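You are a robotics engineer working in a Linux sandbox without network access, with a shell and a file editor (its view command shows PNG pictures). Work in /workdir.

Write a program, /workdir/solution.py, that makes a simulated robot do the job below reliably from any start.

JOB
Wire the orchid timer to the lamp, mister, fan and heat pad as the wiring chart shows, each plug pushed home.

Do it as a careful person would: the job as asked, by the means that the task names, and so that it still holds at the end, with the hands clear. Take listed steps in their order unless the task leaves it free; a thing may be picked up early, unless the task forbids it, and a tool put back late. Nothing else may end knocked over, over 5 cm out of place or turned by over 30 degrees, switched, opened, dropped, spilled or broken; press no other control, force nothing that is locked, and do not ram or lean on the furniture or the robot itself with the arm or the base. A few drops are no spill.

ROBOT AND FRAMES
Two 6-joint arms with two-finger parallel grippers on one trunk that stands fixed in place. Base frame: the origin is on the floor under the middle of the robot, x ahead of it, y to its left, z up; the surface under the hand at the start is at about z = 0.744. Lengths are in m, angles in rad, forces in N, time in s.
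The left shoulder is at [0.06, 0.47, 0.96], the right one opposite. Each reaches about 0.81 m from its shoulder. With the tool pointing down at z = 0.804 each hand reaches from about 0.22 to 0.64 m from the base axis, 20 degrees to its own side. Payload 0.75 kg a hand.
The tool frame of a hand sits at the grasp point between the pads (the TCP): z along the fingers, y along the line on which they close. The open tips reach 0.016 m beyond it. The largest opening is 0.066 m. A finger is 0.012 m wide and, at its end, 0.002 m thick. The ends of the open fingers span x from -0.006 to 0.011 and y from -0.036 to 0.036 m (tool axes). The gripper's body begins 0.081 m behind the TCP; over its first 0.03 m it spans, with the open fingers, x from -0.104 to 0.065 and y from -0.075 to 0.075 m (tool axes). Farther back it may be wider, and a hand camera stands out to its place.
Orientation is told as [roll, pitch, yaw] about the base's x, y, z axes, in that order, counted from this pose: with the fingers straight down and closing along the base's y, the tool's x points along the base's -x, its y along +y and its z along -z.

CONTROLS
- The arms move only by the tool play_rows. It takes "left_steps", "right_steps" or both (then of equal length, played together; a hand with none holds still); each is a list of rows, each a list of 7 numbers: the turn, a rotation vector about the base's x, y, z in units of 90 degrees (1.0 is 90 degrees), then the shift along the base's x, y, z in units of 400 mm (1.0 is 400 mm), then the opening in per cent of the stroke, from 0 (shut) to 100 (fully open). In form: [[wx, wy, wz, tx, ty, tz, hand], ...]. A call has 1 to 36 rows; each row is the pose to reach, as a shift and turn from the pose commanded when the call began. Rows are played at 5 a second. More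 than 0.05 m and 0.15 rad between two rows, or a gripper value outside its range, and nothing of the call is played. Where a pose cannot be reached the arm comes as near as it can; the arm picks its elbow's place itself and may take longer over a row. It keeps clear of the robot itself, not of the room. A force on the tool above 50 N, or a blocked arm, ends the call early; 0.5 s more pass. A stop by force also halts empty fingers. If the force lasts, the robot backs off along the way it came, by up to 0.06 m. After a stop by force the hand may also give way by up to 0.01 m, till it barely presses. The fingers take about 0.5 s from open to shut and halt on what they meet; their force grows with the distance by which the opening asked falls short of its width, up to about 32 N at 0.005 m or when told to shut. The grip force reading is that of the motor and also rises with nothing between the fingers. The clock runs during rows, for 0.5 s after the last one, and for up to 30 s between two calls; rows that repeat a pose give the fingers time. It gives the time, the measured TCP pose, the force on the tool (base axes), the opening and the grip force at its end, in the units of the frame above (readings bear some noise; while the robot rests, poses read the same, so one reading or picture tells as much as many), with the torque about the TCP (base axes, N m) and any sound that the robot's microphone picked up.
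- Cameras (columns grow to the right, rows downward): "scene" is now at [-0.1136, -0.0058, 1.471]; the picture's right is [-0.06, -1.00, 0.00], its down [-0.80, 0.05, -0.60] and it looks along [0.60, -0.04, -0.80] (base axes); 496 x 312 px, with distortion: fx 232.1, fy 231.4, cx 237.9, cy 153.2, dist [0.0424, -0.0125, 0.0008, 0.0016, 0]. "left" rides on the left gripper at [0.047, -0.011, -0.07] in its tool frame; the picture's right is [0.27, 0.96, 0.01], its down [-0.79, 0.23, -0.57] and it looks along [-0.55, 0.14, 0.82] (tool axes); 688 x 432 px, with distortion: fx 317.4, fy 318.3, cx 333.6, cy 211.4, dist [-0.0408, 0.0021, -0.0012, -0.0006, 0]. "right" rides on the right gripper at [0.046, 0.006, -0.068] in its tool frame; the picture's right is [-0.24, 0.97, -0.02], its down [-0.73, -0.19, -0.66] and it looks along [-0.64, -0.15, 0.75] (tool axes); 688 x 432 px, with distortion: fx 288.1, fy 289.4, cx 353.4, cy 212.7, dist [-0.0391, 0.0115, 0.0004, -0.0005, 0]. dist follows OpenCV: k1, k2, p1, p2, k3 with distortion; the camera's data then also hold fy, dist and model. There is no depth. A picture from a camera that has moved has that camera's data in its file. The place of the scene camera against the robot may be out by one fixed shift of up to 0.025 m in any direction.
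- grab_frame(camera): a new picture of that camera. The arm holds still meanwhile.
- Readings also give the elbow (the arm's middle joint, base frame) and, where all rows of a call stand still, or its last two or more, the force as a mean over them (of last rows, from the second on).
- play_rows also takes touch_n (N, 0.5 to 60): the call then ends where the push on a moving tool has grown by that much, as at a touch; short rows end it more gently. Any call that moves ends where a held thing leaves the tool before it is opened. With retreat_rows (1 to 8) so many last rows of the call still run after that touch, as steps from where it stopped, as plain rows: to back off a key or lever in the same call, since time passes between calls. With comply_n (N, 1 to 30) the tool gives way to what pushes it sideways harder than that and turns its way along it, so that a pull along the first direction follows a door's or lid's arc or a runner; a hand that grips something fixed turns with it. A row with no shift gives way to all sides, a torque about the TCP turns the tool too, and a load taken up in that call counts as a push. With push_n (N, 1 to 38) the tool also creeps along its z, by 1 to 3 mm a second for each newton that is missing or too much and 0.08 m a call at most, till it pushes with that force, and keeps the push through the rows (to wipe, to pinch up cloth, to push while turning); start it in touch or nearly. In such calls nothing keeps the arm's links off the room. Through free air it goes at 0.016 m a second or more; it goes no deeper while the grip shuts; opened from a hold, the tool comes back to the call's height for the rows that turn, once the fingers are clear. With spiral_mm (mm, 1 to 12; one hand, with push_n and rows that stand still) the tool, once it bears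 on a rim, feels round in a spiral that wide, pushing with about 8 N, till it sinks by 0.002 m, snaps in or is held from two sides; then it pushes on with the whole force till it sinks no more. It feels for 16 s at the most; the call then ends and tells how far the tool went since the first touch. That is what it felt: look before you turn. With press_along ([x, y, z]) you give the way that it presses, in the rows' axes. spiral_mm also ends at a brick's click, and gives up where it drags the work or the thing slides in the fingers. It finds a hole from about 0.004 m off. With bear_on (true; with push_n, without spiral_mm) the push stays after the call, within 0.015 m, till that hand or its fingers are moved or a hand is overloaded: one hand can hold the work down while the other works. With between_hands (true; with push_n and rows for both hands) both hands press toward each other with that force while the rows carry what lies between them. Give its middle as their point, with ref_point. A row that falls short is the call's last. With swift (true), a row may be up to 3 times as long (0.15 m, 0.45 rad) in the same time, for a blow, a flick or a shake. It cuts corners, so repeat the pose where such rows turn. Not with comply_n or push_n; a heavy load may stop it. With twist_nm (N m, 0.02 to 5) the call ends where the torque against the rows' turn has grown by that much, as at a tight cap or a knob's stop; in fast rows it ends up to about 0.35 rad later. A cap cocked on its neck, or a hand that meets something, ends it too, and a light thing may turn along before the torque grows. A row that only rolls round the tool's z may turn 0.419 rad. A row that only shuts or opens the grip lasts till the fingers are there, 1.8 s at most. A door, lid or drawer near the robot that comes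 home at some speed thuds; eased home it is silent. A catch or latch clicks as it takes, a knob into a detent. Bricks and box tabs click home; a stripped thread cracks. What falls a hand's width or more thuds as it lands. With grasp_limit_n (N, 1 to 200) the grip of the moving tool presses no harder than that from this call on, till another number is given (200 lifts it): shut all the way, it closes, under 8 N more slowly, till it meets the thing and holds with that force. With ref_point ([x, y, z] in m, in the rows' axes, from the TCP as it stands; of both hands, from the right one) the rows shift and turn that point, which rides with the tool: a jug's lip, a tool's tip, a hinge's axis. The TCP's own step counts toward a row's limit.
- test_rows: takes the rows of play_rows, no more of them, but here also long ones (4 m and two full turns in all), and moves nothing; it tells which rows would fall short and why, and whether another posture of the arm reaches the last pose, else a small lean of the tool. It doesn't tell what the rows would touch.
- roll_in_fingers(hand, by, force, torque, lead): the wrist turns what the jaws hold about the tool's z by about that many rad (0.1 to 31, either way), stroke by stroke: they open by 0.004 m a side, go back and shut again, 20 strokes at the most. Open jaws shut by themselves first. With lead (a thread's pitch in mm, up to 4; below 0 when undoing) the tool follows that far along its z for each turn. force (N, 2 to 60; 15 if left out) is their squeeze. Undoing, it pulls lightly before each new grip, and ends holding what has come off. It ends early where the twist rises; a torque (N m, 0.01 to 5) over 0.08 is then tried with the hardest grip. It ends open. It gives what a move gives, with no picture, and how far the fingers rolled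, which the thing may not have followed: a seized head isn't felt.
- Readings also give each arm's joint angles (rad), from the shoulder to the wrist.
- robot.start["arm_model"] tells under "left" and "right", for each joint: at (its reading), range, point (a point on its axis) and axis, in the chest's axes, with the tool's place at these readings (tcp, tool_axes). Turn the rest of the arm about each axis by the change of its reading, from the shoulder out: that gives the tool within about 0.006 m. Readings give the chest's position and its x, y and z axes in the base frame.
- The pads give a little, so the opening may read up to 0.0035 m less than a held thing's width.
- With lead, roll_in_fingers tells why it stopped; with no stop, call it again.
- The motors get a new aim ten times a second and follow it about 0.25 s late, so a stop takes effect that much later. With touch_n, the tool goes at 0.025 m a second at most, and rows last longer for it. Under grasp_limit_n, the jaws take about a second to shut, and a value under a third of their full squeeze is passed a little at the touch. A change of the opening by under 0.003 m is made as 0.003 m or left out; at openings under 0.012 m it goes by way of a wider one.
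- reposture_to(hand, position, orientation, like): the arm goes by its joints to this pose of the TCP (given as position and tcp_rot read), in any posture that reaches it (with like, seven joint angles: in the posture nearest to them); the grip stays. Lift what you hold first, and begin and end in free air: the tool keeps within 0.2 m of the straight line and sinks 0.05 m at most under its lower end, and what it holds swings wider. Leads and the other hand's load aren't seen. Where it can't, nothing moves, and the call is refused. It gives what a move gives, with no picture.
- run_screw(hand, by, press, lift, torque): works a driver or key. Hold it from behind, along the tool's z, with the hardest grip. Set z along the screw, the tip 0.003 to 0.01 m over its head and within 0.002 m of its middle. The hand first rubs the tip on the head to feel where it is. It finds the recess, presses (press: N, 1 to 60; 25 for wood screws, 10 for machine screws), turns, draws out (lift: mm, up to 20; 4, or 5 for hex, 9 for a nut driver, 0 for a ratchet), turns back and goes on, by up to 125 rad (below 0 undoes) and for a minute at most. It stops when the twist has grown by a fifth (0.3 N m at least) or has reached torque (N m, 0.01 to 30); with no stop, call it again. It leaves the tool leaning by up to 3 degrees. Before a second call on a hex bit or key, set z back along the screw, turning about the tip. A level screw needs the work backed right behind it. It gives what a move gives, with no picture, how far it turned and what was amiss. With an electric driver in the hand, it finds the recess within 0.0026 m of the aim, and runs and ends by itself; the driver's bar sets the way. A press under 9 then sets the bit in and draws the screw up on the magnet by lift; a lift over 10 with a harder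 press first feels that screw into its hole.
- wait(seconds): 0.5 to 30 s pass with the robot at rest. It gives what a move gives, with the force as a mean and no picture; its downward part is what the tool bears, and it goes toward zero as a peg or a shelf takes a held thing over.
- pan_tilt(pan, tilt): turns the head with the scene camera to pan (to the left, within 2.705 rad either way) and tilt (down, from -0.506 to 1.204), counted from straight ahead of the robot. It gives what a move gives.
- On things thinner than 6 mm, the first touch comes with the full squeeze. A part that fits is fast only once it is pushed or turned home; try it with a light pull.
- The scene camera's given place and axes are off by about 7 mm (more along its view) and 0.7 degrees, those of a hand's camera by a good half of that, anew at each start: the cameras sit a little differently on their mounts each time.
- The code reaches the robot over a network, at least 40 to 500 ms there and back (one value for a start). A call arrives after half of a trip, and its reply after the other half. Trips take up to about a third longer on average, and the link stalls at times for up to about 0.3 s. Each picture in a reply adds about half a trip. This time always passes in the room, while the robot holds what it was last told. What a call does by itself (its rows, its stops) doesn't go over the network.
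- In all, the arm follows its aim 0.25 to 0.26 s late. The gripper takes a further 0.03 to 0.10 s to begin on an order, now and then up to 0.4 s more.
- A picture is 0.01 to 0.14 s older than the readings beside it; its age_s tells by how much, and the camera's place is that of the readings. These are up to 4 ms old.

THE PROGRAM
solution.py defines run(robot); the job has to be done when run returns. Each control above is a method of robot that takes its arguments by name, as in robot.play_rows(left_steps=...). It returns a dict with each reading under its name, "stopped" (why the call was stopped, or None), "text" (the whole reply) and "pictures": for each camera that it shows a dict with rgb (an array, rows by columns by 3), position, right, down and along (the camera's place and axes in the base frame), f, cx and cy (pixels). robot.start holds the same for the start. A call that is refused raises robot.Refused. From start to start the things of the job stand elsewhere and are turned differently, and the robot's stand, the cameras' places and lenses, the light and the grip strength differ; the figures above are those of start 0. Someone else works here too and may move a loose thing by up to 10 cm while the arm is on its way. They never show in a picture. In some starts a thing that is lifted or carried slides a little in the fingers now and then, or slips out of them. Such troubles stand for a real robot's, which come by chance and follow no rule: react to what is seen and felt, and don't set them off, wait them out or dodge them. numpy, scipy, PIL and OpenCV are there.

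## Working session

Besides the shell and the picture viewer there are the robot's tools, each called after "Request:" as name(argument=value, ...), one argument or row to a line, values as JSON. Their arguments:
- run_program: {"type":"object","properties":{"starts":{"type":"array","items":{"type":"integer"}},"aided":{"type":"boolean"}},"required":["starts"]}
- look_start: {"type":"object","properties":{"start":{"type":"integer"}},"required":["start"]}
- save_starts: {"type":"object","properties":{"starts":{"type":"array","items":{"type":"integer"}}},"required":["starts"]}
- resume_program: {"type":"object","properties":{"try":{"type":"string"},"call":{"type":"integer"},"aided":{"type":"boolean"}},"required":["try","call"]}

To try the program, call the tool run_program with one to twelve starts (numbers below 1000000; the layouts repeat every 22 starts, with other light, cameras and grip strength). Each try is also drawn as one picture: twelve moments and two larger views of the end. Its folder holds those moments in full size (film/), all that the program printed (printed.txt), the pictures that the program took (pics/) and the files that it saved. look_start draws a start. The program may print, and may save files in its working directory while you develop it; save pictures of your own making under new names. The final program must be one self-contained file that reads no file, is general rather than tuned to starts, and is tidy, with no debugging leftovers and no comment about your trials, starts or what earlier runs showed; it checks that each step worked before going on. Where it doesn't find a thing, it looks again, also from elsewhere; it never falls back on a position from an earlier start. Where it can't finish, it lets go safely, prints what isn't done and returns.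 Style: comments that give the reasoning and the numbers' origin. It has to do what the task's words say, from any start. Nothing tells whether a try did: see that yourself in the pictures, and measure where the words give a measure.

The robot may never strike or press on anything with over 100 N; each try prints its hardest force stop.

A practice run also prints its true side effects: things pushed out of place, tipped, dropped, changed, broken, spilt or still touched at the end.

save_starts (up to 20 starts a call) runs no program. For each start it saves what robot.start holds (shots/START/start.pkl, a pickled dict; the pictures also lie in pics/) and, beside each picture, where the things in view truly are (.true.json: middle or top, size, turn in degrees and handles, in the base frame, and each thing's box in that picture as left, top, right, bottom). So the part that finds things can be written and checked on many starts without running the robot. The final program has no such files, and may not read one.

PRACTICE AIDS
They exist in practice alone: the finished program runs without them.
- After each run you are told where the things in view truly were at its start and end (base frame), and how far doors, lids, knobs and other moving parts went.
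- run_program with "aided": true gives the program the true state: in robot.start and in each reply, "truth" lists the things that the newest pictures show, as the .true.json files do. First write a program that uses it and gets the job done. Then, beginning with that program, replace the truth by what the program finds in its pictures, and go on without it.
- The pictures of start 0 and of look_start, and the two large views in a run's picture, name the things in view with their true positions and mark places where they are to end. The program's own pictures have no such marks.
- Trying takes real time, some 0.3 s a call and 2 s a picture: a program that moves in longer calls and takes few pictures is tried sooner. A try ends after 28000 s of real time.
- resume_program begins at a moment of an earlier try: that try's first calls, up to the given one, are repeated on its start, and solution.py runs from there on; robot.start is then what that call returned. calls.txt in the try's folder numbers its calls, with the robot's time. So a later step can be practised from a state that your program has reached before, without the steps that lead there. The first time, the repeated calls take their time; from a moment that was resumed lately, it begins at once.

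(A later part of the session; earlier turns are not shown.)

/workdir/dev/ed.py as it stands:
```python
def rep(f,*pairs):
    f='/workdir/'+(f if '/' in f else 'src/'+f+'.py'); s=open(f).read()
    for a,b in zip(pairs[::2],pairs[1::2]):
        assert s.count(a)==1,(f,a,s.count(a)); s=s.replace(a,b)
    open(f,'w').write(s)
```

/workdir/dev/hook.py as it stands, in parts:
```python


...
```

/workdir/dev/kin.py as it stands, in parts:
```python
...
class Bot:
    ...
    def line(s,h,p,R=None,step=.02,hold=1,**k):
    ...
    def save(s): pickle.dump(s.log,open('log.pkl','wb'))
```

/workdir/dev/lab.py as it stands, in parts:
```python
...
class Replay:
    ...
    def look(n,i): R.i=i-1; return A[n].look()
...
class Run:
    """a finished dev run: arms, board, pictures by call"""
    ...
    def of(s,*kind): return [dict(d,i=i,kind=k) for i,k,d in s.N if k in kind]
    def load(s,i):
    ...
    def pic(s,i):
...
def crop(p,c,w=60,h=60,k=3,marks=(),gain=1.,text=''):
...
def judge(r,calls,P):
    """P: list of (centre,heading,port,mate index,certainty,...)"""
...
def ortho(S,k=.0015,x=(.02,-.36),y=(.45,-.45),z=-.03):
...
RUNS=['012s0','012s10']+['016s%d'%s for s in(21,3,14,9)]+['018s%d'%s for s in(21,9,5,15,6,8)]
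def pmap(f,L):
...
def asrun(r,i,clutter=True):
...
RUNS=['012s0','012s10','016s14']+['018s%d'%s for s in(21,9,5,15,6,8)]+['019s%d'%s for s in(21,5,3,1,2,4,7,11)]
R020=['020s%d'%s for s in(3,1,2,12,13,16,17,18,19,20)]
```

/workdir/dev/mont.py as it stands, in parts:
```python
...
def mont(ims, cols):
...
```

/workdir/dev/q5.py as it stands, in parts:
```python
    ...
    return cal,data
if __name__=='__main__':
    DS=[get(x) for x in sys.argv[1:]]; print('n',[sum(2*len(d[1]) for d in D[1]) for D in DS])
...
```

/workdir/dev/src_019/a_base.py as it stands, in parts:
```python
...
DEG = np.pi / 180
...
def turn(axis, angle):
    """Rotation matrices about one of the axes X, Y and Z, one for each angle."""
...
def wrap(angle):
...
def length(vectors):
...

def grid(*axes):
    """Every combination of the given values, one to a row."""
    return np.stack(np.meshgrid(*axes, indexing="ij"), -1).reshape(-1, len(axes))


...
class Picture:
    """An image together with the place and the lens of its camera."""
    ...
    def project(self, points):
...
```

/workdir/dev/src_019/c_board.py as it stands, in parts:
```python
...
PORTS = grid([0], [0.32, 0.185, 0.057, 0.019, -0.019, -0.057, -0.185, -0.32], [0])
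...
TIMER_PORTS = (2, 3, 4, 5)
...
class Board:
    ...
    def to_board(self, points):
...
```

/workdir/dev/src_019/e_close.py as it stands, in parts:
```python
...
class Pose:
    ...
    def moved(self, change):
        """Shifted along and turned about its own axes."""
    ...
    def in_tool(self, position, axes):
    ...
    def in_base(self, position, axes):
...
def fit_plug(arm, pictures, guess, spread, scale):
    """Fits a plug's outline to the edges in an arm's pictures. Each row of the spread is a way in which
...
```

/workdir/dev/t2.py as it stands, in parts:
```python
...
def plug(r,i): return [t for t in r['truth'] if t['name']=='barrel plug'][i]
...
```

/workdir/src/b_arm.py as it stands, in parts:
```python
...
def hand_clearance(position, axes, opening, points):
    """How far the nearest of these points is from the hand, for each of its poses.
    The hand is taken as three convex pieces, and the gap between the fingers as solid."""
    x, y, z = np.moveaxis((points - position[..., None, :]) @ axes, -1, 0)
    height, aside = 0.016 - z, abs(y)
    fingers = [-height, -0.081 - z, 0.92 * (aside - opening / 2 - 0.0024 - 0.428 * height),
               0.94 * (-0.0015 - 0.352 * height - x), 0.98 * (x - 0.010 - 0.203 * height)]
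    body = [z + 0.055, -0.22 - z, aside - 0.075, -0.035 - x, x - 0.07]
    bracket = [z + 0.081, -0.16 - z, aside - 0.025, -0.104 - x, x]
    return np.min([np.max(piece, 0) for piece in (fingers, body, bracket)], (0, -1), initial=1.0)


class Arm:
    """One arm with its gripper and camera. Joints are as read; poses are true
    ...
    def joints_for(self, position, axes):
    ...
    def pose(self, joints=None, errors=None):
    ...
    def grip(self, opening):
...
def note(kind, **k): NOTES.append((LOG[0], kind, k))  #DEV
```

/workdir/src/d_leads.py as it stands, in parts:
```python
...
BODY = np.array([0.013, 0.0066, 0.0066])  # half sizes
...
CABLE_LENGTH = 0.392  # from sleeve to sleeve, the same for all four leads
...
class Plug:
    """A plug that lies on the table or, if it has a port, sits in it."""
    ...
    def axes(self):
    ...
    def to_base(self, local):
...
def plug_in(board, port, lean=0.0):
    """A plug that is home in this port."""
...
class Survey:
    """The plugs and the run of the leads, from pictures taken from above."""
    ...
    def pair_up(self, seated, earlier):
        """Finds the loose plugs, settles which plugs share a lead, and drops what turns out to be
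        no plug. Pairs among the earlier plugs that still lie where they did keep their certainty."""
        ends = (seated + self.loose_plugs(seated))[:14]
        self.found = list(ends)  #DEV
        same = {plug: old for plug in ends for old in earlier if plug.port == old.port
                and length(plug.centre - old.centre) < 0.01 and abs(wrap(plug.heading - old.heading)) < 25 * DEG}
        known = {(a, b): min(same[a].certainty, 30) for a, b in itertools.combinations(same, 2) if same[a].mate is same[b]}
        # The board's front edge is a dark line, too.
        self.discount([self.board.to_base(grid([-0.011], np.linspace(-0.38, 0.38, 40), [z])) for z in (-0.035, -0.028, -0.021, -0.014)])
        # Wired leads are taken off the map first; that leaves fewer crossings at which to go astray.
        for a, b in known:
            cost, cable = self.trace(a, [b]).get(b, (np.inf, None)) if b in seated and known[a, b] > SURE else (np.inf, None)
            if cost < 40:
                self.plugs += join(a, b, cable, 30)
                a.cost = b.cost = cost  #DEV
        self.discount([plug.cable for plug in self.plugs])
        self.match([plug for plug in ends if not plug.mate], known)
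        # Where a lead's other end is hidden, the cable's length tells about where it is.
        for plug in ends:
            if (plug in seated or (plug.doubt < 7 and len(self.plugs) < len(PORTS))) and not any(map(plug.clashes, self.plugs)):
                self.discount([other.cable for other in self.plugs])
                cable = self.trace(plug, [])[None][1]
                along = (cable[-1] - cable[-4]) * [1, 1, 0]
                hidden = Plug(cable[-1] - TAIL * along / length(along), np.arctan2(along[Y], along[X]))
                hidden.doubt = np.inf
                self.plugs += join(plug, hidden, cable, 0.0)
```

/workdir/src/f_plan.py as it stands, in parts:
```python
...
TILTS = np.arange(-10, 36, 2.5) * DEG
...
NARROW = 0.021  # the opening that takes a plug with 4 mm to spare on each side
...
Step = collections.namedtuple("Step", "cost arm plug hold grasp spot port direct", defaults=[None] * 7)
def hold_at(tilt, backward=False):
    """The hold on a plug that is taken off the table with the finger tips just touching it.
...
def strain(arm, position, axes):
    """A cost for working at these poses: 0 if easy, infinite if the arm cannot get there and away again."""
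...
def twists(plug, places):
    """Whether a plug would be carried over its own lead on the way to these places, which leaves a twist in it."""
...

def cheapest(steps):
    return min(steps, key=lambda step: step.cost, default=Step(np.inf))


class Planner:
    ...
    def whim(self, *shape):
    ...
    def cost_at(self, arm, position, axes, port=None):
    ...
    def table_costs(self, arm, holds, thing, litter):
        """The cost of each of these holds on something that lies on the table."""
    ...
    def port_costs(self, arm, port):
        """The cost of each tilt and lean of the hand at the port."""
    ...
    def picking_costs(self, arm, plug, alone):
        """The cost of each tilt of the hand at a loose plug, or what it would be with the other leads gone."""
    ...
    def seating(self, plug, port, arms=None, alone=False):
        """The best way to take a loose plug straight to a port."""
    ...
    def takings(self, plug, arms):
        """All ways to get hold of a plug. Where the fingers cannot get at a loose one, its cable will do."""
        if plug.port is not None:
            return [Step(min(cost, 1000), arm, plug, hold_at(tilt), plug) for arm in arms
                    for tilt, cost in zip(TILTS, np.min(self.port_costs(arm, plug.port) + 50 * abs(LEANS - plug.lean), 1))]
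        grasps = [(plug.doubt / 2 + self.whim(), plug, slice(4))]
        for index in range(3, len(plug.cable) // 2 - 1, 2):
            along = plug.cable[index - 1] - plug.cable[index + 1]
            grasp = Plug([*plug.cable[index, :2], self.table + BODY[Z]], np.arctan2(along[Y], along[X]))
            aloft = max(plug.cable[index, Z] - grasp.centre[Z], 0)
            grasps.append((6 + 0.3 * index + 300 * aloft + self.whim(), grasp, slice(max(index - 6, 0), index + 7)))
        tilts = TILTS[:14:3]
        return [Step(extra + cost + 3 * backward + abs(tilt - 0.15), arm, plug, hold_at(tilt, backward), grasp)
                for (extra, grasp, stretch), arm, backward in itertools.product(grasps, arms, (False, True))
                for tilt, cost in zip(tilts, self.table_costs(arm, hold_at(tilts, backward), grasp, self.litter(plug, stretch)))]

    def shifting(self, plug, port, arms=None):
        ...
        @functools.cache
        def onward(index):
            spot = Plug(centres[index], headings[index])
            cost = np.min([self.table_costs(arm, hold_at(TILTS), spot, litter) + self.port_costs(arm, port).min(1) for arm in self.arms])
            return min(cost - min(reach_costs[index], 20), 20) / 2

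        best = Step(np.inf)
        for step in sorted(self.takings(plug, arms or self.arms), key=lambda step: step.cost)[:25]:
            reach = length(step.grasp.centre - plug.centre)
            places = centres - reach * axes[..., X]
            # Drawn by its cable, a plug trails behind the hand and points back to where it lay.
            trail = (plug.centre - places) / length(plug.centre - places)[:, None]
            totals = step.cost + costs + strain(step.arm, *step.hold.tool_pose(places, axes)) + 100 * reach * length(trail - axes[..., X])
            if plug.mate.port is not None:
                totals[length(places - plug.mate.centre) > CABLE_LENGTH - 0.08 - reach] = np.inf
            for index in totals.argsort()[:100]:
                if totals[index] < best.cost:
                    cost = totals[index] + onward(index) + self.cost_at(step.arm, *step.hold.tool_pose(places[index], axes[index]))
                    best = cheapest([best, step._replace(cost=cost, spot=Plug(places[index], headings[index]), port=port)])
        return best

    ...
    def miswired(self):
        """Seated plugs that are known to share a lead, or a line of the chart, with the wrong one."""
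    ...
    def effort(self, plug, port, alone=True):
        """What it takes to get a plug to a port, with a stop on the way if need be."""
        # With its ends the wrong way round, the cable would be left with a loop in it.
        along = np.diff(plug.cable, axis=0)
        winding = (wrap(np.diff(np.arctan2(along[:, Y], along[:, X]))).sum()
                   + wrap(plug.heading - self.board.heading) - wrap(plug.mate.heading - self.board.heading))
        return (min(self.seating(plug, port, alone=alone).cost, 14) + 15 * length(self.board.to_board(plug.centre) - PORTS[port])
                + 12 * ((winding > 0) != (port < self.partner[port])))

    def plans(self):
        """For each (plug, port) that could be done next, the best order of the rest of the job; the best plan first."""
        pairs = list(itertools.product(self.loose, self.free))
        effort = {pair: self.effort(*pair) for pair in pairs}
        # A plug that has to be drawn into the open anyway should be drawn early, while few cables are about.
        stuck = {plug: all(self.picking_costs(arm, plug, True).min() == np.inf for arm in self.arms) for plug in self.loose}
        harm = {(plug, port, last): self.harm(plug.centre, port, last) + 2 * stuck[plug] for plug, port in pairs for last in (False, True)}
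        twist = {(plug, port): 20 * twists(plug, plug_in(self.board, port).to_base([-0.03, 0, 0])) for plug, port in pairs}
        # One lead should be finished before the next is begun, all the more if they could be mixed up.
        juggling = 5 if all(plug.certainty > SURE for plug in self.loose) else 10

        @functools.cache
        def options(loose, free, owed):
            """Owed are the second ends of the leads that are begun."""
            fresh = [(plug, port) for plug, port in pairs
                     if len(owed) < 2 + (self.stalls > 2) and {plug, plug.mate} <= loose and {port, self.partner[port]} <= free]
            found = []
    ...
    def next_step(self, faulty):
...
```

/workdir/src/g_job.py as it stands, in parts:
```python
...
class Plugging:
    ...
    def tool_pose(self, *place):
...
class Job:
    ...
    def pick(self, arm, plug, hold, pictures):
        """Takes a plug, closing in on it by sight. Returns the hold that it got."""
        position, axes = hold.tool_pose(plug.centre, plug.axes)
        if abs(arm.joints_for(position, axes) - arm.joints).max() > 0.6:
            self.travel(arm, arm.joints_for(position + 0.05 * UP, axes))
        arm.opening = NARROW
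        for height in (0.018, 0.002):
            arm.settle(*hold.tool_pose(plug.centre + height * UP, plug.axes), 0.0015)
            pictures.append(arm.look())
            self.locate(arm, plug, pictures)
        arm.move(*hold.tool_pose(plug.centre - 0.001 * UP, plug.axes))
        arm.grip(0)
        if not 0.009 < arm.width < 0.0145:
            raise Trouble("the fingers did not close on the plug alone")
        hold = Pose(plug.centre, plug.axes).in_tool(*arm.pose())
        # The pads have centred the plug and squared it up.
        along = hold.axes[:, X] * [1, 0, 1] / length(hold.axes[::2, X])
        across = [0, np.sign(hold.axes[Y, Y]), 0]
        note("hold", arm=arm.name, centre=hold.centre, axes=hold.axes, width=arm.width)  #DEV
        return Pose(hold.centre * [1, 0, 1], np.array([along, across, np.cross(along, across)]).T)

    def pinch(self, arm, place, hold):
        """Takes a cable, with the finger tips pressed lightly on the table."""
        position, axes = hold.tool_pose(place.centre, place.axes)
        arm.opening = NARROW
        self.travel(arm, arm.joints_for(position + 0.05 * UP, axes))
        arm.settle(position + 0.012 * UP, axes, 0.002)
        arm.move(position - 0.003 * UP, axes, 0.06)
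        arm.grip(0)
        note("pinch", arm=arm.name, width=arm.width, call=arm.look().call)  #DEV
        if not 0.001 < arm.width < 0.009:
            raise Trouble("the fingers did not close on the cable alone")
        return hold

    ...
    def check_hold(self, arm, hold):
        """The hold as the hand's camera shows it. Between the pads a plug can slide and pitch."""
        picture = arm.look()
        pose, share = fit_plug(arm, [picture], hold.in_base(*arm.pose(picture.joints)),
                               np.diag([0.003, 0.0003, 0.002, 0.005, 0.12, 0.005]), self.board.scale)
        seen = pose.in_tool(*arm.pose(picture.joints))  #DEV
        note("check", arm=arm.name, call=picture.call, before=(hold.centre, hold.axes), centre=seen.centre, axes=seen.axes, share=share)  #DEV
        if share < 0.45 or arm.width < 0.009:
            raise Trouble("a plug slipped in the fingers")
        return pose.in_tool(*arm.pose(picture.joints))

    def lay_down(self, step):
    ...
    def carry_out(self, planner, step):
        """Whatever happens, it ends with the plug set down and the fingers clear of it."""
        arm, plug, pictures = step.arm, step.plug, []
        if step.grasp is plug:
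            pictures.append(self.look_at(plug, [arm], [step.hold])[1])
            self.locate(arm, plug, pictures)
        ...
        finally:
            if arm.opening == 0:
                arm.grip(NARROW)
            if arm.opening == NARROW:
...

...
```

```bash
cd /workdir && python3 - <<'E'
exec(open('dev/lab.py').read())
r=Run('020s13'); S,P=asrun(r,125)
nm=lambda p:str((r.b.to_board(p.centre)[:2]*1e3).round())+'%.0f'%((p.heading-r.b.heading)/DEG)
for pl in P.plans()[:2]: print([(nm(p),port) for p,port in pl])
print(P.ranked)
for p in P.loose:
    if r.b.to_board(p.centre)[1]>.2:
        print(nm(p)); 
        for a in r.arms: print(a.name,P.picking_costs(a,p,False).round(1)); 
        pos,ax=hold_at(TILTS[::6]).tool_pose(p.centre,p.axes); print(r.arms[0].joints_for(pos,ax).round(2))
        T=sorted(P.takings(p,r.arms),key=lambda s:s.cost); print([(round(s.cost,1),s.grasp is p) for s in T[:8]])
print(P.port_costs(r.arms[0],0).min(1).round(1)); print(P.port_costs(r.arms[0],3).min(1).round(1))
print(r.L[0][2]['arm_model']['left'])
E
```

```text
[('[-67. 272.]80', 3), ('[-138.  290.]72', 0), ('[ -57. -171.]-18', 6), ('[-36. -83.]-14', 5), ('[-110. -223.]-62', 4), ('[-209. -299.]-44', 7)]
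[('[-138.  290.]72', 0), ('[-67. 272.]80', 3), ('[ -57. -171.]-18', 6), ('[-36. -83.]-14', 5), ('[-110. -223.]-62', 4), ('[-209. -299.]-44', 7)]
[np.float64(33.1), np.float64(35.1), np.float64(37.1), np.float64(37.2), np.float64(43.1), np.float64(43.1), np.float64(44.9), np.float64(44.9), np.float64(58.0), np.float64(58.9), np.float64(68.0), np.float64(71.4), np.float64(72.6), np.float64(75.2), np.float64(76.3), np.float64(80.0), np.float64(82.5), np.float64(82.9), np.float64(84.9), np.float64(88.0), np.float64(91.4), np.float64(92.5), np.float64(95.0), np.float64(95.0), np.float64(96.3), np.float64(96.6), np.float64(99.2), np.float64(100.1), np.float64(105.9), np.float64(110.7), np.float64(111.5), np.float64(116.6), np.float64(116.7), np.float64(120.1), np.float64(134.7), np.float64(145.7)]
[-138.  290.]72
left [0. 0. 0. 0. 0. 0. 0. 0. 0. 0. 0. 0. 0. 0. 0. 0. 0. 0. 0.]
right [inf inf inf inf inf inf inf inf inf inf inf inf inf inf inf inf inf inf inf]
[[ 0.39  0.53  1.92  0.27  0.72  1.36]
 [ 0.53  0.53  1.9  -0.13  0.73  1.81]
 [ 0.66  0.57  1.85 -0.45  0.86  2.16]
 [ 0.77  0.67  1.78 -0.66  1.06  2.39]]
[(np.float64(0.1), True), (np.float64(0.1), True), (np.float64(0.2), True), (np.float64(0.2), True), (np.float64(0.3), True), (np.float64(3.1), True), (np.float64(3.1), True), (np.float64(3.2), True)]
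[-67. 272.]80
left [inf inf inf inf inf inf inf inf inf inf inf inf inf inf inf inf inf inf inf]
right [inf inf inf inf inf inf inf inf inf inf inf inf inf inf inf inf inf inf inf]
[[ 0.38  0.68  1.6   0.23  0.85  1.54]
 [ 0.49  0.7   1.55 -0.11  0.92  1.88]
 [ 0.6   0.76  1.47 -0.37  1.07  2.13]
 [ 0.69  0.86  1.35 -0.57  1.27  2.29]]
[(np.float64(8.7), False), (np.float64(8.9), False), (np.float64(8.9), False), (np.float64(8.9), False), (np.float64(9.1), False), (np.float64(9.3), False), (np.float64(9.3), False), (np.float64(9.3), False)]
[inf inf inf inf inf inf inf inf 2.8 1.7 0.9 0.7 0.6 0.9 1.2 1.6 2.2 2.5 2.1]
[inf inf inf inf inf inf inf inf 4.5 3.4 2.7 2.3 1.9 1.7 1.6 1.6 1.7 2.  2.2]
{'at': [0.91926, 0.34331, 0.0, 1.22627, 0.00017, 1.5893, 0.9142], 'range': [[-3.05433, 3.05433], [-1.81514, 1.22173], [0.0, 0.0], [0.03491, 3.10669], [-3.05433, 3.05433], [-1.8326, 2.19911], [-3.05433, 3.05433]], 'point': [[0.06, 0.47, -0.0481], [0.06, 0.47, 0.0], [0.06, 0.47, 0.0], [0.1552, 0.3451, 0.2624], [0.2765, 0.1861, 0.2627], [0.3372, 0.1066, 0.2628], [0.3361, 0.108, 0.1581]], 'axis': [[0.0, 0.0, -1.0], [0.7952, 0.6064, 0.0], [0.0, 0.0, 0.0], [0.7952, 0.6064, 0.0], [-0.6064, 0.7952, -0.0011], [0.7952, 0.6064, -0.0002], [0.0107, -0.0137, 0.9998]], 'slides': [False, False, False, False, False, False, False], 'tcp': [0.3351, 0.1093, 0.0631], 'tool_axes': [[-0.9999, 0.0043, 0.01], [0.0044, 0.9999, 0.0137], [-0.0099, 0.0137, -0.9999]]}
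```

```bash
cd /workdir && python3 - <<'E'
exec(open('dev/lab.py').read())
ims=[]
for s in (0,3,7,12,17,21):
    st=pickle.load(open(f'shots/{s}/start.pkl','rb'))
    class R: start=st
    p=Picture(st['pictures']['scene'])
    for n in('left','right'):
        a=Arm(R,n); pos,ax=a.pose()
        def box(x,y,z):
            C=grid(x,y,z); E=[np.linspace(u,v,25) for u in C for v in C if (u!=v).sum()==1]; return p.project(pos+np.vstack(E)@ax.T)
        ims.append(crop(p,p.project(pos+ax@[0,0,-.1]),56,56,3,[(box([-.035,.035],[-.075,.075],[-.081,-.125])[::3],(0,255,0)),(box([.02,.07],[-.04,.04],[-.055,-.11])[::3],(255,0,0))],2.,n)[::-1,::-1])
save('view/a.png',mont([np.ascontiguousarray(i) for i in ims[:8]],4))
E
grep -n "def board_solids" -A28 src/c_board.py
```

```text
205:def board_solids(board):
206-    """Points, 8 mm apart, on those sides of the board and its units that a hand may meet."""
207-    def span(low, high):
208-        return np.linspace(low, high, int((high - low) / 0.008) + 2)
209-
210-    def ring(radius):
211-        return radius * turn(Z, span(0, 2 * np.pi * radius) / radius)[..., X]
212-
213-    parts = [grid([-0.006], span(-0.37, 0.37), [-0.033, -0.021])]
214-    for middle, half in [(0, 0.083)] + [(side, 0.036) for side in PORTS[UNIT_PORTS, Y]]:
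215-        parts.append(grid([0], span(middle - half, middle + half), [-0.005, 0.012, 0.032]))
216-    parts += [ring(0.042) + centre for centre in grid([0.05], [0.25, 0.29], [0.16, 0.19, 0.22])]  # the lamp's head, however bent
217-    parts += [grid([0.05], [0.32], span(0.03, 0.22)),  # its stem
218-              ring(0.03) + [0.04, 0.185, 0.07], ring(0.03) + [0.04, 0.185, 0.105], ring(0.008) + [0.04, 0.185, 0.125],  # the mister
219-              ring(0.045)[:, ::-1] + [0.04, -0.185, 0.075]]  # the fan
220-    return board.to_base(np.vstack(parts))
```

View /workdir/view/a.png

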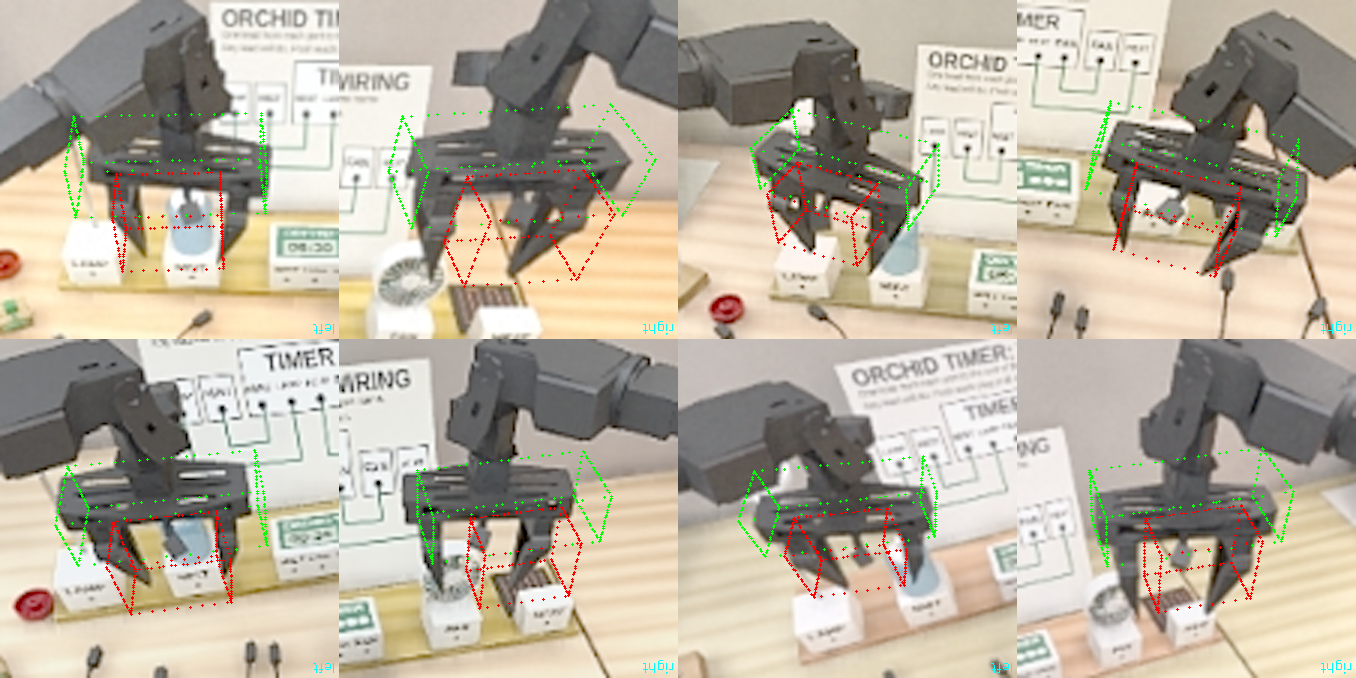

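```bash
cd /workdir && cat > dev/m1.py <<'E'
exec(open('dev/lab.py').read())
# dataset of moves: lead before, step, lead after (board frame)
D=[]
for run in RUNS[3:]+R020+sys.argv[1:]:
    r=Run(run); ev=r.of('survey','step','trouble'); b=r.b
    for s0,st,s1 in zip(ev,ev[1:],ev[2:]):
        if (s0['kind'],st['kind'],s1['kind'])!=('survey','step','survey'): continue
        j0=judge(r,[i for _,i in s0['views']],s0['plugs']); j1=judge(r,[i for _,i in s1['views']],s1['plugs'])
        if 'WRONG' in j0+j1: continue
        p=min(s0['plugs'],key=lambda p:length(p[0]-st['plug'][0])); m=s0['plugs'][p[3]]
        drag=length(st['grasp']-st['plug'][0])>.005
        tgt=plug_in(b,st['port']).centre if st['direct'] else st['spot'][0]; th=b.heading if st['direct'] else st['spot'][1]
        q=min(s1['plugs'],key=lambda p:length(p[0]-tgt)); n=s1['plugs'][q[3]]
        if drag: continue
        f=lambda p:np.r_[b.to_board(p[0])[:2],wrap(p[1]-b.heading)]
        D.append(dict(run=run,i=st['i'],p=f(p),m=f(m),q=f(q),n=f(n),t=f((tgt,th)),c0=b.to_board(p[5]),c1=b.to_board(q[5]),mport=m[2],port=st['port'],direct=st['direct'],others=[(f(o),b.to_board(o[5]),o[2]) for o in s0['plugs'] if o is not p and o is not m],after=[(f(o),o[2]) for o in s1['plugs'] if o is not q and o is not n]))
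pickle.dump(D,open('dev/m1.pkl','wb')); print(len(D))
E
python3 dev/m1.py; cat > dev/m2.py <<'E'
exec(open('dev/lab.py').read())
D=[d for d in pickle.load(open('dev/m1.pkl','rb')) if d['mport'] is None and d['direct']]
print(len(D)); D.sort(key=lambda d:-length((d['n']-d['m'])[:2]))
def show(d,extra=()):
    im=np.full((150,230,3),255,np.uint8); y0=(d['t'][1]+d['m'][1])/2+.23; px=lambda P:((np.array([y0,.01])-np.array(P)[...,1::-1])/.002*16).round().astype(np.int32)
    pl=lambda P,c,w=1:cv2.polylines(im,[px(P)],False,c,w,cv2.LINE_AA,4)
    seg=lambda e:[e[:2]+s*np.array([np.cos(e[2]),np.sin(e[2])]) for s in(-.02,.015)]
    pl([[-.012,-1],[-.012,1]],(200,160,0))
    for o,c,_ in d['others']: pl(c,(215,215,215))
    for c,e,f,col in((d['c0'],d['p'],d['m'],(0,0,255)),(d['c1'],d['q'],d['n'],(255,0,0))): pl(c,col); pl(seg(e),col,2); pl(seg(f),col,4)
    for c in extra: pl(c,(0,170,0))
    cv2.putText(im,'%s %d'%(d['run'],d['i']),(2,146),0,.35,(0,0,0)); im[:,0]=0; return im
if __name__=='__main__' and 'm2' in sys.argv[0]:
    print(np.round([1e3*length((d['n']-d['m'])[:2]) for d in D]))
    save('view/a.png',mont([show(d) for d in D[:36]],6))
E
python3 dev/m2.py
```

```text
195
91
[92. 82. 75. 66. 63. 56. 50. 49. 49. 47. 39. 36. 35. 35. 33. 33. 31. 29. 29. 28. 26. 25. 22. 20. 19. 18. 17. 17. 17. 16. 16. 16. 15. 15. 14. 13. 11. 11. 10. 10.  9.  8.  8.  8.  8.  7.  7.  7.  7.
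  6.  6.  6.  6.  5.  5.  5.  5.  4.  4.  4.  4.  3.  3.  3.  3.  2.  2.  2.  2.  2.  2.  2.  2.  2.  2.  1.  1.  1.  1.  1.  1.  1.  1.  1.  0.  0.  0.  0.  0.  0.  0.]
```

View /workdir/view/a.png

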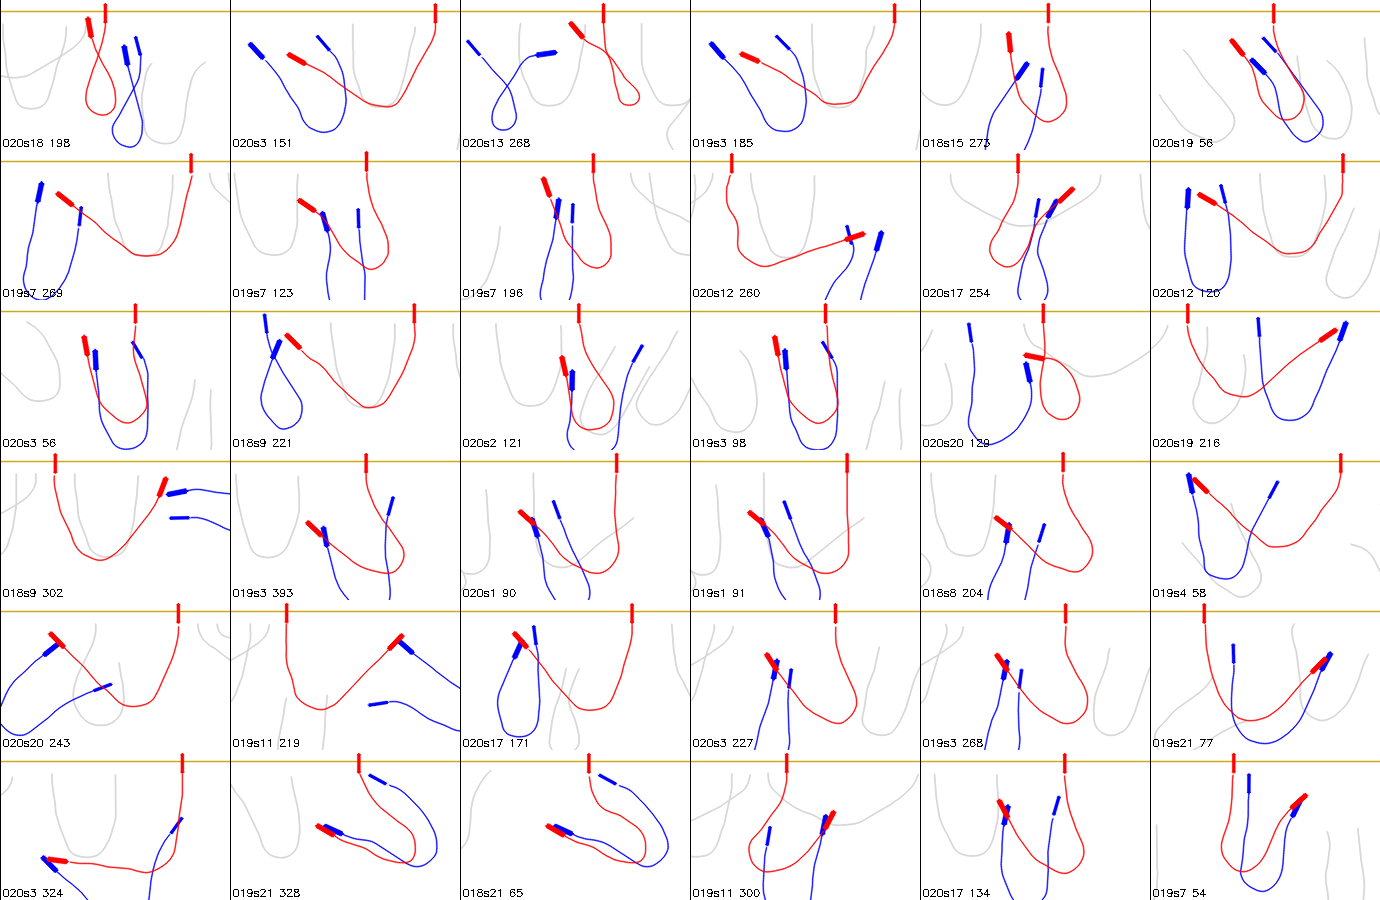

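```bash
cd /workdir && cat dev/build.py; ls dev/*.py | tr '\n' ' '; grep -n "sparse\|csgraph" src/*.py; grep -n "crossed\|rail" src/*.py
```

```text
import sys,glob,re
def source(dev=True):
    s=''.join(open(f).read() for f in sorted(glob.glob('/workdir/src/*.py')))
    return s if dev else ''.join(l for l in s.splitlines(True) if not l.rstrip().endswith('#DEV'))
if __name__=='__main__':
    if sys.argv[1:]==['final']: s=source(False)
    else: s=source()+''.join(open(f).read() for f in sys.argv[1:])+open('/workdir/dev/hook.py').read()
    compile(s,'s','exec'); open('/workdir/solution.py','w').write(s); print(s.count('\n'),'lines')
dev/a1.py dev/a2.py dev/a3.py dev/a4.py dev/a5.py dev/a6.py dev/a7.py dev/ba.py dev/build.py dev/c1.py dev/c2.py dev/c3.py dev/c4.py dev/c5.py dev/c6.py dev/c7.py dev/ed.py dev/f1.py dev/fing.py dev/fing2.py dev/fiterr.py dev/geo.py dev/holes0.py dev/hook.py dev/k1.py dev/kin.py dev/lab.py dev/lib0.py dev/m1.py dev/m2.py dev/m3.py dev/m4.py dev/m5.py dev/m6.py dev/mont.py dev/p1.py dev/p2.py dev/p3.py dev/q1.py dev/q10.py dev/q11.py dev/q12.py dev/q2.py dev/q3.py dev/q4.py dev/q5.py dev/q6.py dev/q7.py dev/q8.py dev/q9.py dev/r1.py dev/r2.py dev/r3.py dev/s1.py dev/s2.py dev/stiff.py dev/stiff2.py dev/t2.py dev/t3.py dev/t4.py dev/t5.py dev/t6.py dev/v1.py src/a_base.py:13:from scipy import ndimage, optimize, sparse
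src/a_base.py:14:from scipy.sparse import csgraph
src/b_arm.py:10:# Each joint's stiffness in N m / rad, from the way the readings trail the commands under a load.
src/f_plan.py:169:            # Drawn by its cable, a plug trails behind the hand and points back to where it lay.
src/f_plan.py:170:            trail = (plug.centre - places) / length(plug.centre - places)[:, None]
src/f_plan.py:171:            totals = step.cost + costs + strain(step.arm, *step.hold.tool_pose(places, axes)) + 100 * reach * length(trail - axes[..., X])
src/g_job.py:35:        # An arm that trails its aim by 0.08 m counts as blocked. Short of that, the force
```

```bash
cd /workdir && python3 - <<'E'
exec(open('dev/ed.py').read())
rep('a_base','''from scipy import ndimage, optimize, sparse
from scipy.sparse import csgraph
''','''from scipy import ndimage, optimize
''')
rep('b_arm','three convex pieces','four convex pieces',
'''    body = [z + 0.055, -0.22 - z, aside - 0.075, -0.035 - x, x - 0.07]
''','''    rail = [z + 0.077, -0.125 - z, aside - 0.075, abs(x) - 0.035]
    wrist = [z + 0.055, -0.22 - z, aside - 0.045, -0.035 - x, x - 0.07]  # with the camera
''','(fingers, body, bracket)','(fingers, rail, wrist, bracket)')
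rep('g_job','''        arm.grip(0)
        if not 0.009 < arm.width < 0.0145:
''','''        arm.grip(0)
        if not 0.009 < arm.width < 0.0185:
''','''        """Takes a cable, with the finger tips pressed lightly on the table."""''',
'''        """Takes a cable, with the finger tips pressed lightly on the table. The grip
        is so light that a cable that runs taut slips out of it and is not torn."""''',
'''        arm.grip(0)
        note("pinch", arm=arm.name, width=arm.width, call=arm.look().call)  #DEV
        if not 0.001 < arm.width < 0.009:
''','''        arm.grip(0.0027)
        note("pinch", arm=arm.name, width=arm.width, call=arm.look().call)  #DEV
        if arm.width > 0.006:
''','''        picture = arm.look()
        pose, share = fit_plug(arm, [picture], hold.in_base(*arm.pose(picture.joints)),
''','''        picture = arm.look()
        # A plug that its twisted cable had stood on edge is held across its corners, 17 mm wide instead of 12.
        roll = np.r_[0, 0, 0, np.pi / 4 * (arm.width > 0.0145), 0, 0]
        pose, share = fit_plug(arm, [picture], hold.moved(roll).in_base(*arm.pose(picture.joints)),
''','''        return pose.in_tool(*arm.pose(picture.joints))
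''','''        return pose.moved(-roll).in_tool(*arm.pose(picture.joints))
''','''            if arm.opening == 0:
''','''            if arm.opening < NARROW:
''')
rep('f_plan','''def cheapest(steps):''','''def crossed(plug):
    """Whether the two halves of a plug's lead cross or touch."""
    return cKDTree(plug.cable[:30, :2]).query(plug.cable[50:, :2])[0].min(initial=1) < 0.005


def cheapest(steps):''',
'''        return (min(self.seating(plug, port, alone=alone).cost, 14) + 15 * length(self.board.to_board(plug.centre) - PORTS[port])
                + 12 * ((winding > 0) != (port < self.partner[port])))''','''        return (min(self.seating(plug, port, alone=alone).cost, 14) + 15 * length(self.board.to_board(plug.centre) - PORTS[port])
                + 12 * ((winding > 0) != (port < self.partner[port])))''',
'''        twist = {(plug, port): 20 * twists(plug, plug_in(self.board, port).to_base([-0.03, 0, 0])) for plug, port in pairs}
''','''        # If a lead's ends are crossed, the first takes the second along; better to a unit than in among the timer's plugs.
        twist = {(plug, port): 20 * twists(plug, plug_in(self.board, port).to_base([-0.03, 0, 0]))
                 + 25 * (crossed(plug) and port in TIMER_PORTS) for plug, port in pairs}
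''',
'''        grasps = [(plug.doubt / 2 + self.whim(), plug, slice(4))]
        for index in range(3, len(plug.cable) // 2 - 1, 2):
            along = plug.cable[index - 1] - plug.cable[index + 1]
            grasp = Plug([*plug.cable[index, :2], self.table + BODY[Z]], np.arctan2(along[Y], along[X]))
            aloft = max(plug.cable[index, Z] - grasp.centre[Z], 0)
            grasps.append((6 + 0.3 * index + 300 * aloft + self.whim(), grasp, slice(max(index - 6, 0), index + 7)))
        tilts = TILTS[:14:3]
        return [Step(extra + cost + 3 * backward + abs(tilt - 0.15), arm, plug, hold_at(tilt, backward), grasp)
                for (extra, grasp, stretch), arm, backward in itertools.product(grasps, arms, (False, True))
                for tilt, cost in zip(tilts, self.table_costs(arm, hold_at(tilts, backward), grasp, self.litter(plug, stretch)))]
''','''        grasps = [(plug.doubt / 2 + self.whim(), plug, self.litter(plug, slice(4)))]
        for index in range(3, len(plug.cable) // 2 - 1, 2):
            grasp = Plug([*plug.cable[index, :2], self.table + BODY[Z]], bearing(plug.cable[index - 1] - plug.cable[index + 1]))
            grasp.cable = plug.cable[index:]
            aloft = max(plug.cable[index, Z] - grasp.centre[Z], 0)
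            # Close to a crossing it may be the wrong cable.
            litter = self.litter(plug, slice(max(index - 6, 0), index + 7))
            lonely = min(length(litter - grasp.centre).min(), 0.03)
            grasps.append((12 + 0.3 * index + 300 * aloft - 200 * lonely + self.whim(), grasp, litter))
        tilts = TILTS[:14:3]
        return [Step(extra + cost + 3 * backward + abs(tilt - 0.15), arm, plug, hold_at(tilt, backward), grasp)
                for (extra, grasp, litter), arm, backward in itertools.product(grasps, arms, (False, True))
                for tilt, cost in zip(tilts, self.table_costs(arm, hold_at(tilts, backward), grasp, litter))]
''',
'''            reach = length(step.grasp.centre - plug.centre)
            places = centres - reach * axes[..., X]
            # Drawn by its cable, a plug trails behind the hand and points back to where it lay.
            trail = (plug.centre - places) / length(plug.centre - places)[:, None]
            totals = step.cost + costs + strain(step.arm, *step.hold.tool_pose(places, axes)) + 100 * reach * length(trail - axes[..., X])
            if plug.mate.port is not None:
                totals[length(places - plug.mate.centre) > CABLE_LENGTH - 0.08 - reach] = np.inf
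            for index in totals.argsort()[:100]:
                if totals[index] < best.cost:
                    cost = totals[index] + onward(index) + self.cost_at(step.arm, *step.hold.tool_pose(places[index], axes[index]))
                    best = cheapest([best, step._replace(cost=cost, spot=Plug(places[index], headings[index]), port=port)])
''','''            # Drawn by its cable, a plug trails behind the hand as on a stiff drawbar, which points back to where it lay.
            drawbar = plug.centre - step.grasp.centre
            places = centres - length(drawbar) * axes[..., X]
            turned = headings + (0 if step.grasp is plug else wrap(step.grasp.heading - bearing(drawbar)))
            positions, tool_axes = step.hold.tool_pose(places, turn(Z, turned))
            totals = (step.cost + costs + strain(step.arm, positions, tool_axes)
                      + 100 * length(drawbar) * abs(wrap(bearing(plug.centre - places) - headings)))
            if plug.mate.port is not None:
                totals[length(places - plug.mate.centre) > CABLE_LENGTH - 0.03 - Survey.STEP * (len(plug.cable) - len(step.grasp.cable))] = np.inf
            for index in totals.argsort()[:100]:
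                if totals[index] < best.cost:
                    cost = totals[index] + onward(index) + self.cost_at(step.arm, positions[index], tool_axes[index])
                    best = cheapest([best, step._replace(cost=cost, spot=Plug(places[index], turned[index]), port=port)])
''')
rep('a_base','''def grid(*axes):''','''def bearing(vectors):
    """The direction of vectors as seen from above."""
    return np.arctan2(vectors[..., Y], vectors[..., X])


def grid(*axes):''')
rep('f_plan','np.diff(np.arctan2(along[:, Y], along[:, X]))','np.diff(bearing(np.diff(plug.cable, axis=0)))','''        along = np.diff(plug.cable, axis=0)
''','')
rep('d_leads','np.arctan2(along[Y], along[X])','bearing(along)')
E
grep -n "arctan2" src/*.py
cat > dev/p4.py <<'E'
exec(open('dev/lab.py').read())
# what the present planner does on as-run surveys: run:call,call
def one(a):
    run,i=a; r=Run(run); S,P=asrun(r,i); b=r.b; d=[d for d in r.of('survey') if d['i']<=i][-1]; S.V=[(r.A[n],r.pic(c)) for n,c in d['views']]
    k=.0012; im=ortho(S,k,(.02,-.27),(.42,-.42)); px=lambda P:((np.array([.42,.02])-b.to_board(P)[...,1::-1])/k).round().astype(np.int32); T=lambda P:tuple(map(int,px(P)))
    for p in S.plugs: cv2.polylines(im,[px(p.cable)],False,(0,200,0))
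    try: s=P.next_step(P.miswired())
    except Trouble as t: print(run,i,t); return im
    cv2.arrowedLine(im,T(s.grasp.centre),T(b.to_base(b.ports[s.port]) if s.direct else s.spot.centre),(255,255,255))
    for e in(s.grasp,s.spot): cv2.line(im,T(e.centre),T(e.to_base([.02,0,0])),(255,0,0),2)
    cv2.putText(im,'%s %d %s %.1f '%(run,i,s.arm.name,s.cost)+str([p for _,p in P.plans()[0]]),(3,230),0,.5,(0,0,255)); return im
save('view/a.png',mont(pmap(one,[(a.split(':')[0],int(i)) for a in sys.argv[1:] for i in a.split(':')[1].split(',')]),2))
E
python3 dev/p4.py 020s1:222,290 020s13:125,303 020s18:196,234
```

```text
src/a_base.py:60:    return np.arctan2(vectors[..., Y], vectors[..., X])
src/b_arm.py:80:        waist, slope = np.arctan2(y, x), np.arctan2(np.hypot(x, y), z)
src/b_arm.py:85:                         -self.side * np.arctan2(wrist[..., Y, Z], wrist[..., X, Z]),
src/b_arm.py:86:                         np.arctan2(length(wrist[..., :2, Z]), wrist[..., Z, Z]),
src/b_arm.py:87:                         -self.side * np.arctan2(wrist[..., Z, Y], -wrist[..., Z, X])], -1)
src/e_close.py:27:        return np.arctan2(y, x), -np.arcsin(z)
src/g_job.py:303:            note("front", arm=arm.name, port=step.port, tilt=np.arctan2(hold.axes[Z, X], -hold.axes[X, X]), lean=plugging.lean)  #DEV
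020s1 290 no plug that is still to go in was found within reach
```

View /workdir/view/a.png

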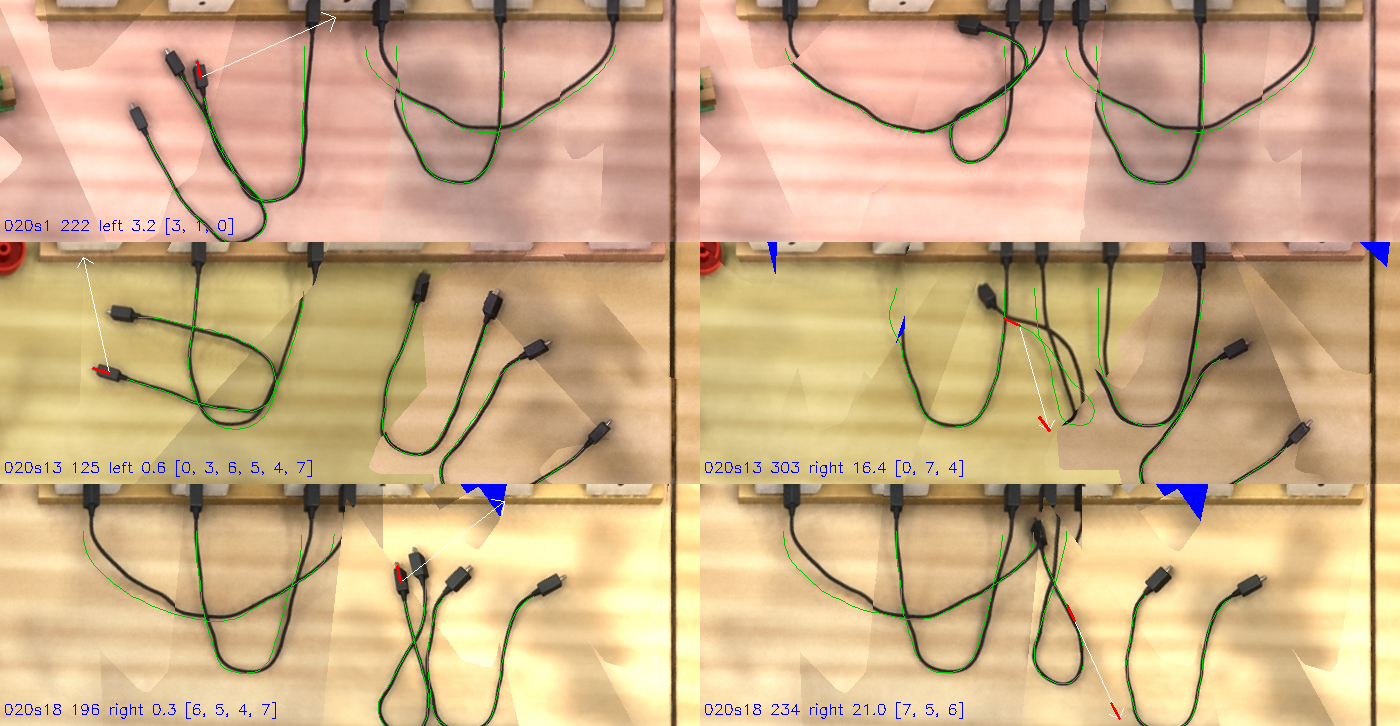

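```bash
cd /workdir && python3 - <<'E'
exec(open('dev/lab.py').read())
r=Run('020s1'); S,P=asrun(r,290); p=P.loose[0]; print(len(P.loose),p.mate.port,P.free,len(p.cable),P.plans())
T=P.takings(p,r.arms)
G={}
for s in T: G[len(s.grasp.cable)]=min(G.get(len(s.grasp.cable),(np.inf,))[0],s.cost),(r.b.to_board(s.grasp.centre)*1e3).round()
for k,v in G.items(): print(len(p.cable)-k,v)
E
```

```text
1 2 frozenset({1}) 81 [[(<__main__.Plug object at 0x7f6815660e20>, 1)]]
0 (inf, array([-11.,  98., -29.]))
3 (inf, array([-23.,  60., -29.]))
5 (inf, array([-27.,  50., -29.]))
7 (inf, array([-31.,  42., -29.]))
9 (inf, array([-38.,  34., -29.]))
11 (inf, array([-47.,  30., -29.]))
13 (inf, array([-56.,  28., -29.]))
15 (inf, array([-66.,  32., -29.]))
17 (inf, array([-74.,  38., -29.]))
19 (inf, array([-81.,  45., -29.]))
21 (inf, array([-88.,  52., -29.]))
23 (inf, array([-94.,  60., -29.]))
25 (inf, array([-99.,  69., -29.]))
27 (inf, array([-103.,   78.,  -29.]))
29 (inf, array([-108.,   86.,  -29.]))
31 (inf, array([-113.,   95.,  -29.]))
33 (inf, array([-118.,  104.,  -29.]))
35 (inf, array([-124.,  112.,  -29.]))
37 (inf, array([-132.,  118.,  -29.]))
```

```bash
cd /workdir && cat > dev/m3.py <<'E'
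exec(open('dev/lab.py').read())
D=pickle.load(open('dev/m1.pkl','rb')); rows=[]
for d in D:
    A=np.array([a[0][:2] for a in d['after'] if a[1] is None]).reshape(-1,2)
    for o,c,port in d['others']:
        if port is not None or not len(A): continue
        dist=length(d['c0'][:,None,:2]-c[None,:,:2]); hit=np.argwhere(dist<.005); k=length(A-o[:2]).argmin(); mv=length(A[k]-o[:2])
        if len(hit) or mv>.01: rows.append((mv*1e3,d['run'],d['i'],hit[:,0].min() if len(hit) else -1,hit[:,1].min() if len(hit) else -1,length((d['t']-d['p'])[:2])*1e3,o[0]*1e3,A[k][0]*1e3))
rows.sort(reverse=True); print(len(rows))
for r in rows[:22]: print('moved %.0f %s %d own idx %d other idx %d travel %.0f x %.0f->%.0f'%r)
print('near crossings, long travel:'); print([(round(r[0]),r[3].item() if r[3]>=0 else -1,round(r[5])) for r in rows if 0<=r[3]<25 and r[5]>100])
E
python3 dev/m3.py
```

```text
100
moved 128 020s1 225 own idx 6 other idx 13 travel 172 x -56->-12
moved 126 019s1 227 own idx 4 other idx 9 travel 172 x -56->-14
moved 57 020s1 90 own idx 18 other idx 28 travel 153 x -115->-72
moved 55 019s1 91 own idx 18 other idx 27 travel 153 x -114->-74
moved 53 020s13 55 own idx 9 other idx 10 travel 103 x -101->-67
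moved 41 019s4 181 own idx 26 other idx 15 travel 161 x -77->-69
moved 41 019s11 259 own idx 34 other idx 4 travel 102 x -161->-137
moved 34 019s2 87 own idx -1 other idx -1 travel 209 x -148->-147
moved 29 019s5 283 own idx 18 other idx 0 travel 94 x -151->-123
moved 28 018s5 115 own idx 23 other idx 12 travel 151 x -150->-123
moved 21 019s4 181 own idx 26 other idx 58 travel 161 x -156->-161
moved 19 020s16 237 own idx 42 other idx 6 travel 62 x -103->-90
moved 18 020s13 93 own idx 11 other idx 16 travel 64 x -131->-138
moved 18 020s20 243 own idx 8 other idx 46 travel 211 x -95->-78
moved 15 019s21 77 own idx 24 other idx 4 travel 99 x -231->-217
moved 14 019s2 412 own idx 21 other idx 38 travel 102 x -93->-81
moved 13 020s16 95 own idx 19 other idx 32 travel 148 x -63->-51
moved 11 018s5 56 own idx 29 other idx 16 travel 158 x -150->-146
moved 10 018s5 91 own idx 29 other idx 12 travel 85 x -146->-150
moved 10 019s4 58 own idx 20 other idx 17 travel 144 x -69->-77
moved 9 019s5 74 own idx 30 other idx 15 travel 158 x -150->-146
moved 8 020s12 86 own idx 27 other idx 13 travel 120 x -77->-84
near crossings, long travel:
[(128, 6, 172), (126, 4, 172), (57, 18, 153), (55, 18, 153), (53, 9, 103), (28, 23, 151), (18, 8, 211), (14, 21, 102), (13, 19, 148), (10, 20, 144), (8, 9, 103), (7, 5, 180), (1, 6, 172), (1, 6, 172), (1, 21, 101), (1, 9, 253), (1, 21, 144), (1, 6, 148), (1, 21, 144), (1, 10, 116), (0, 20, 144), (0, 9, 253), (0, 23, 151), (0, 23, 151), (0, 23, 151), (0, 22, 144), (0, 22, 144), (0, 6, 148)]
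```

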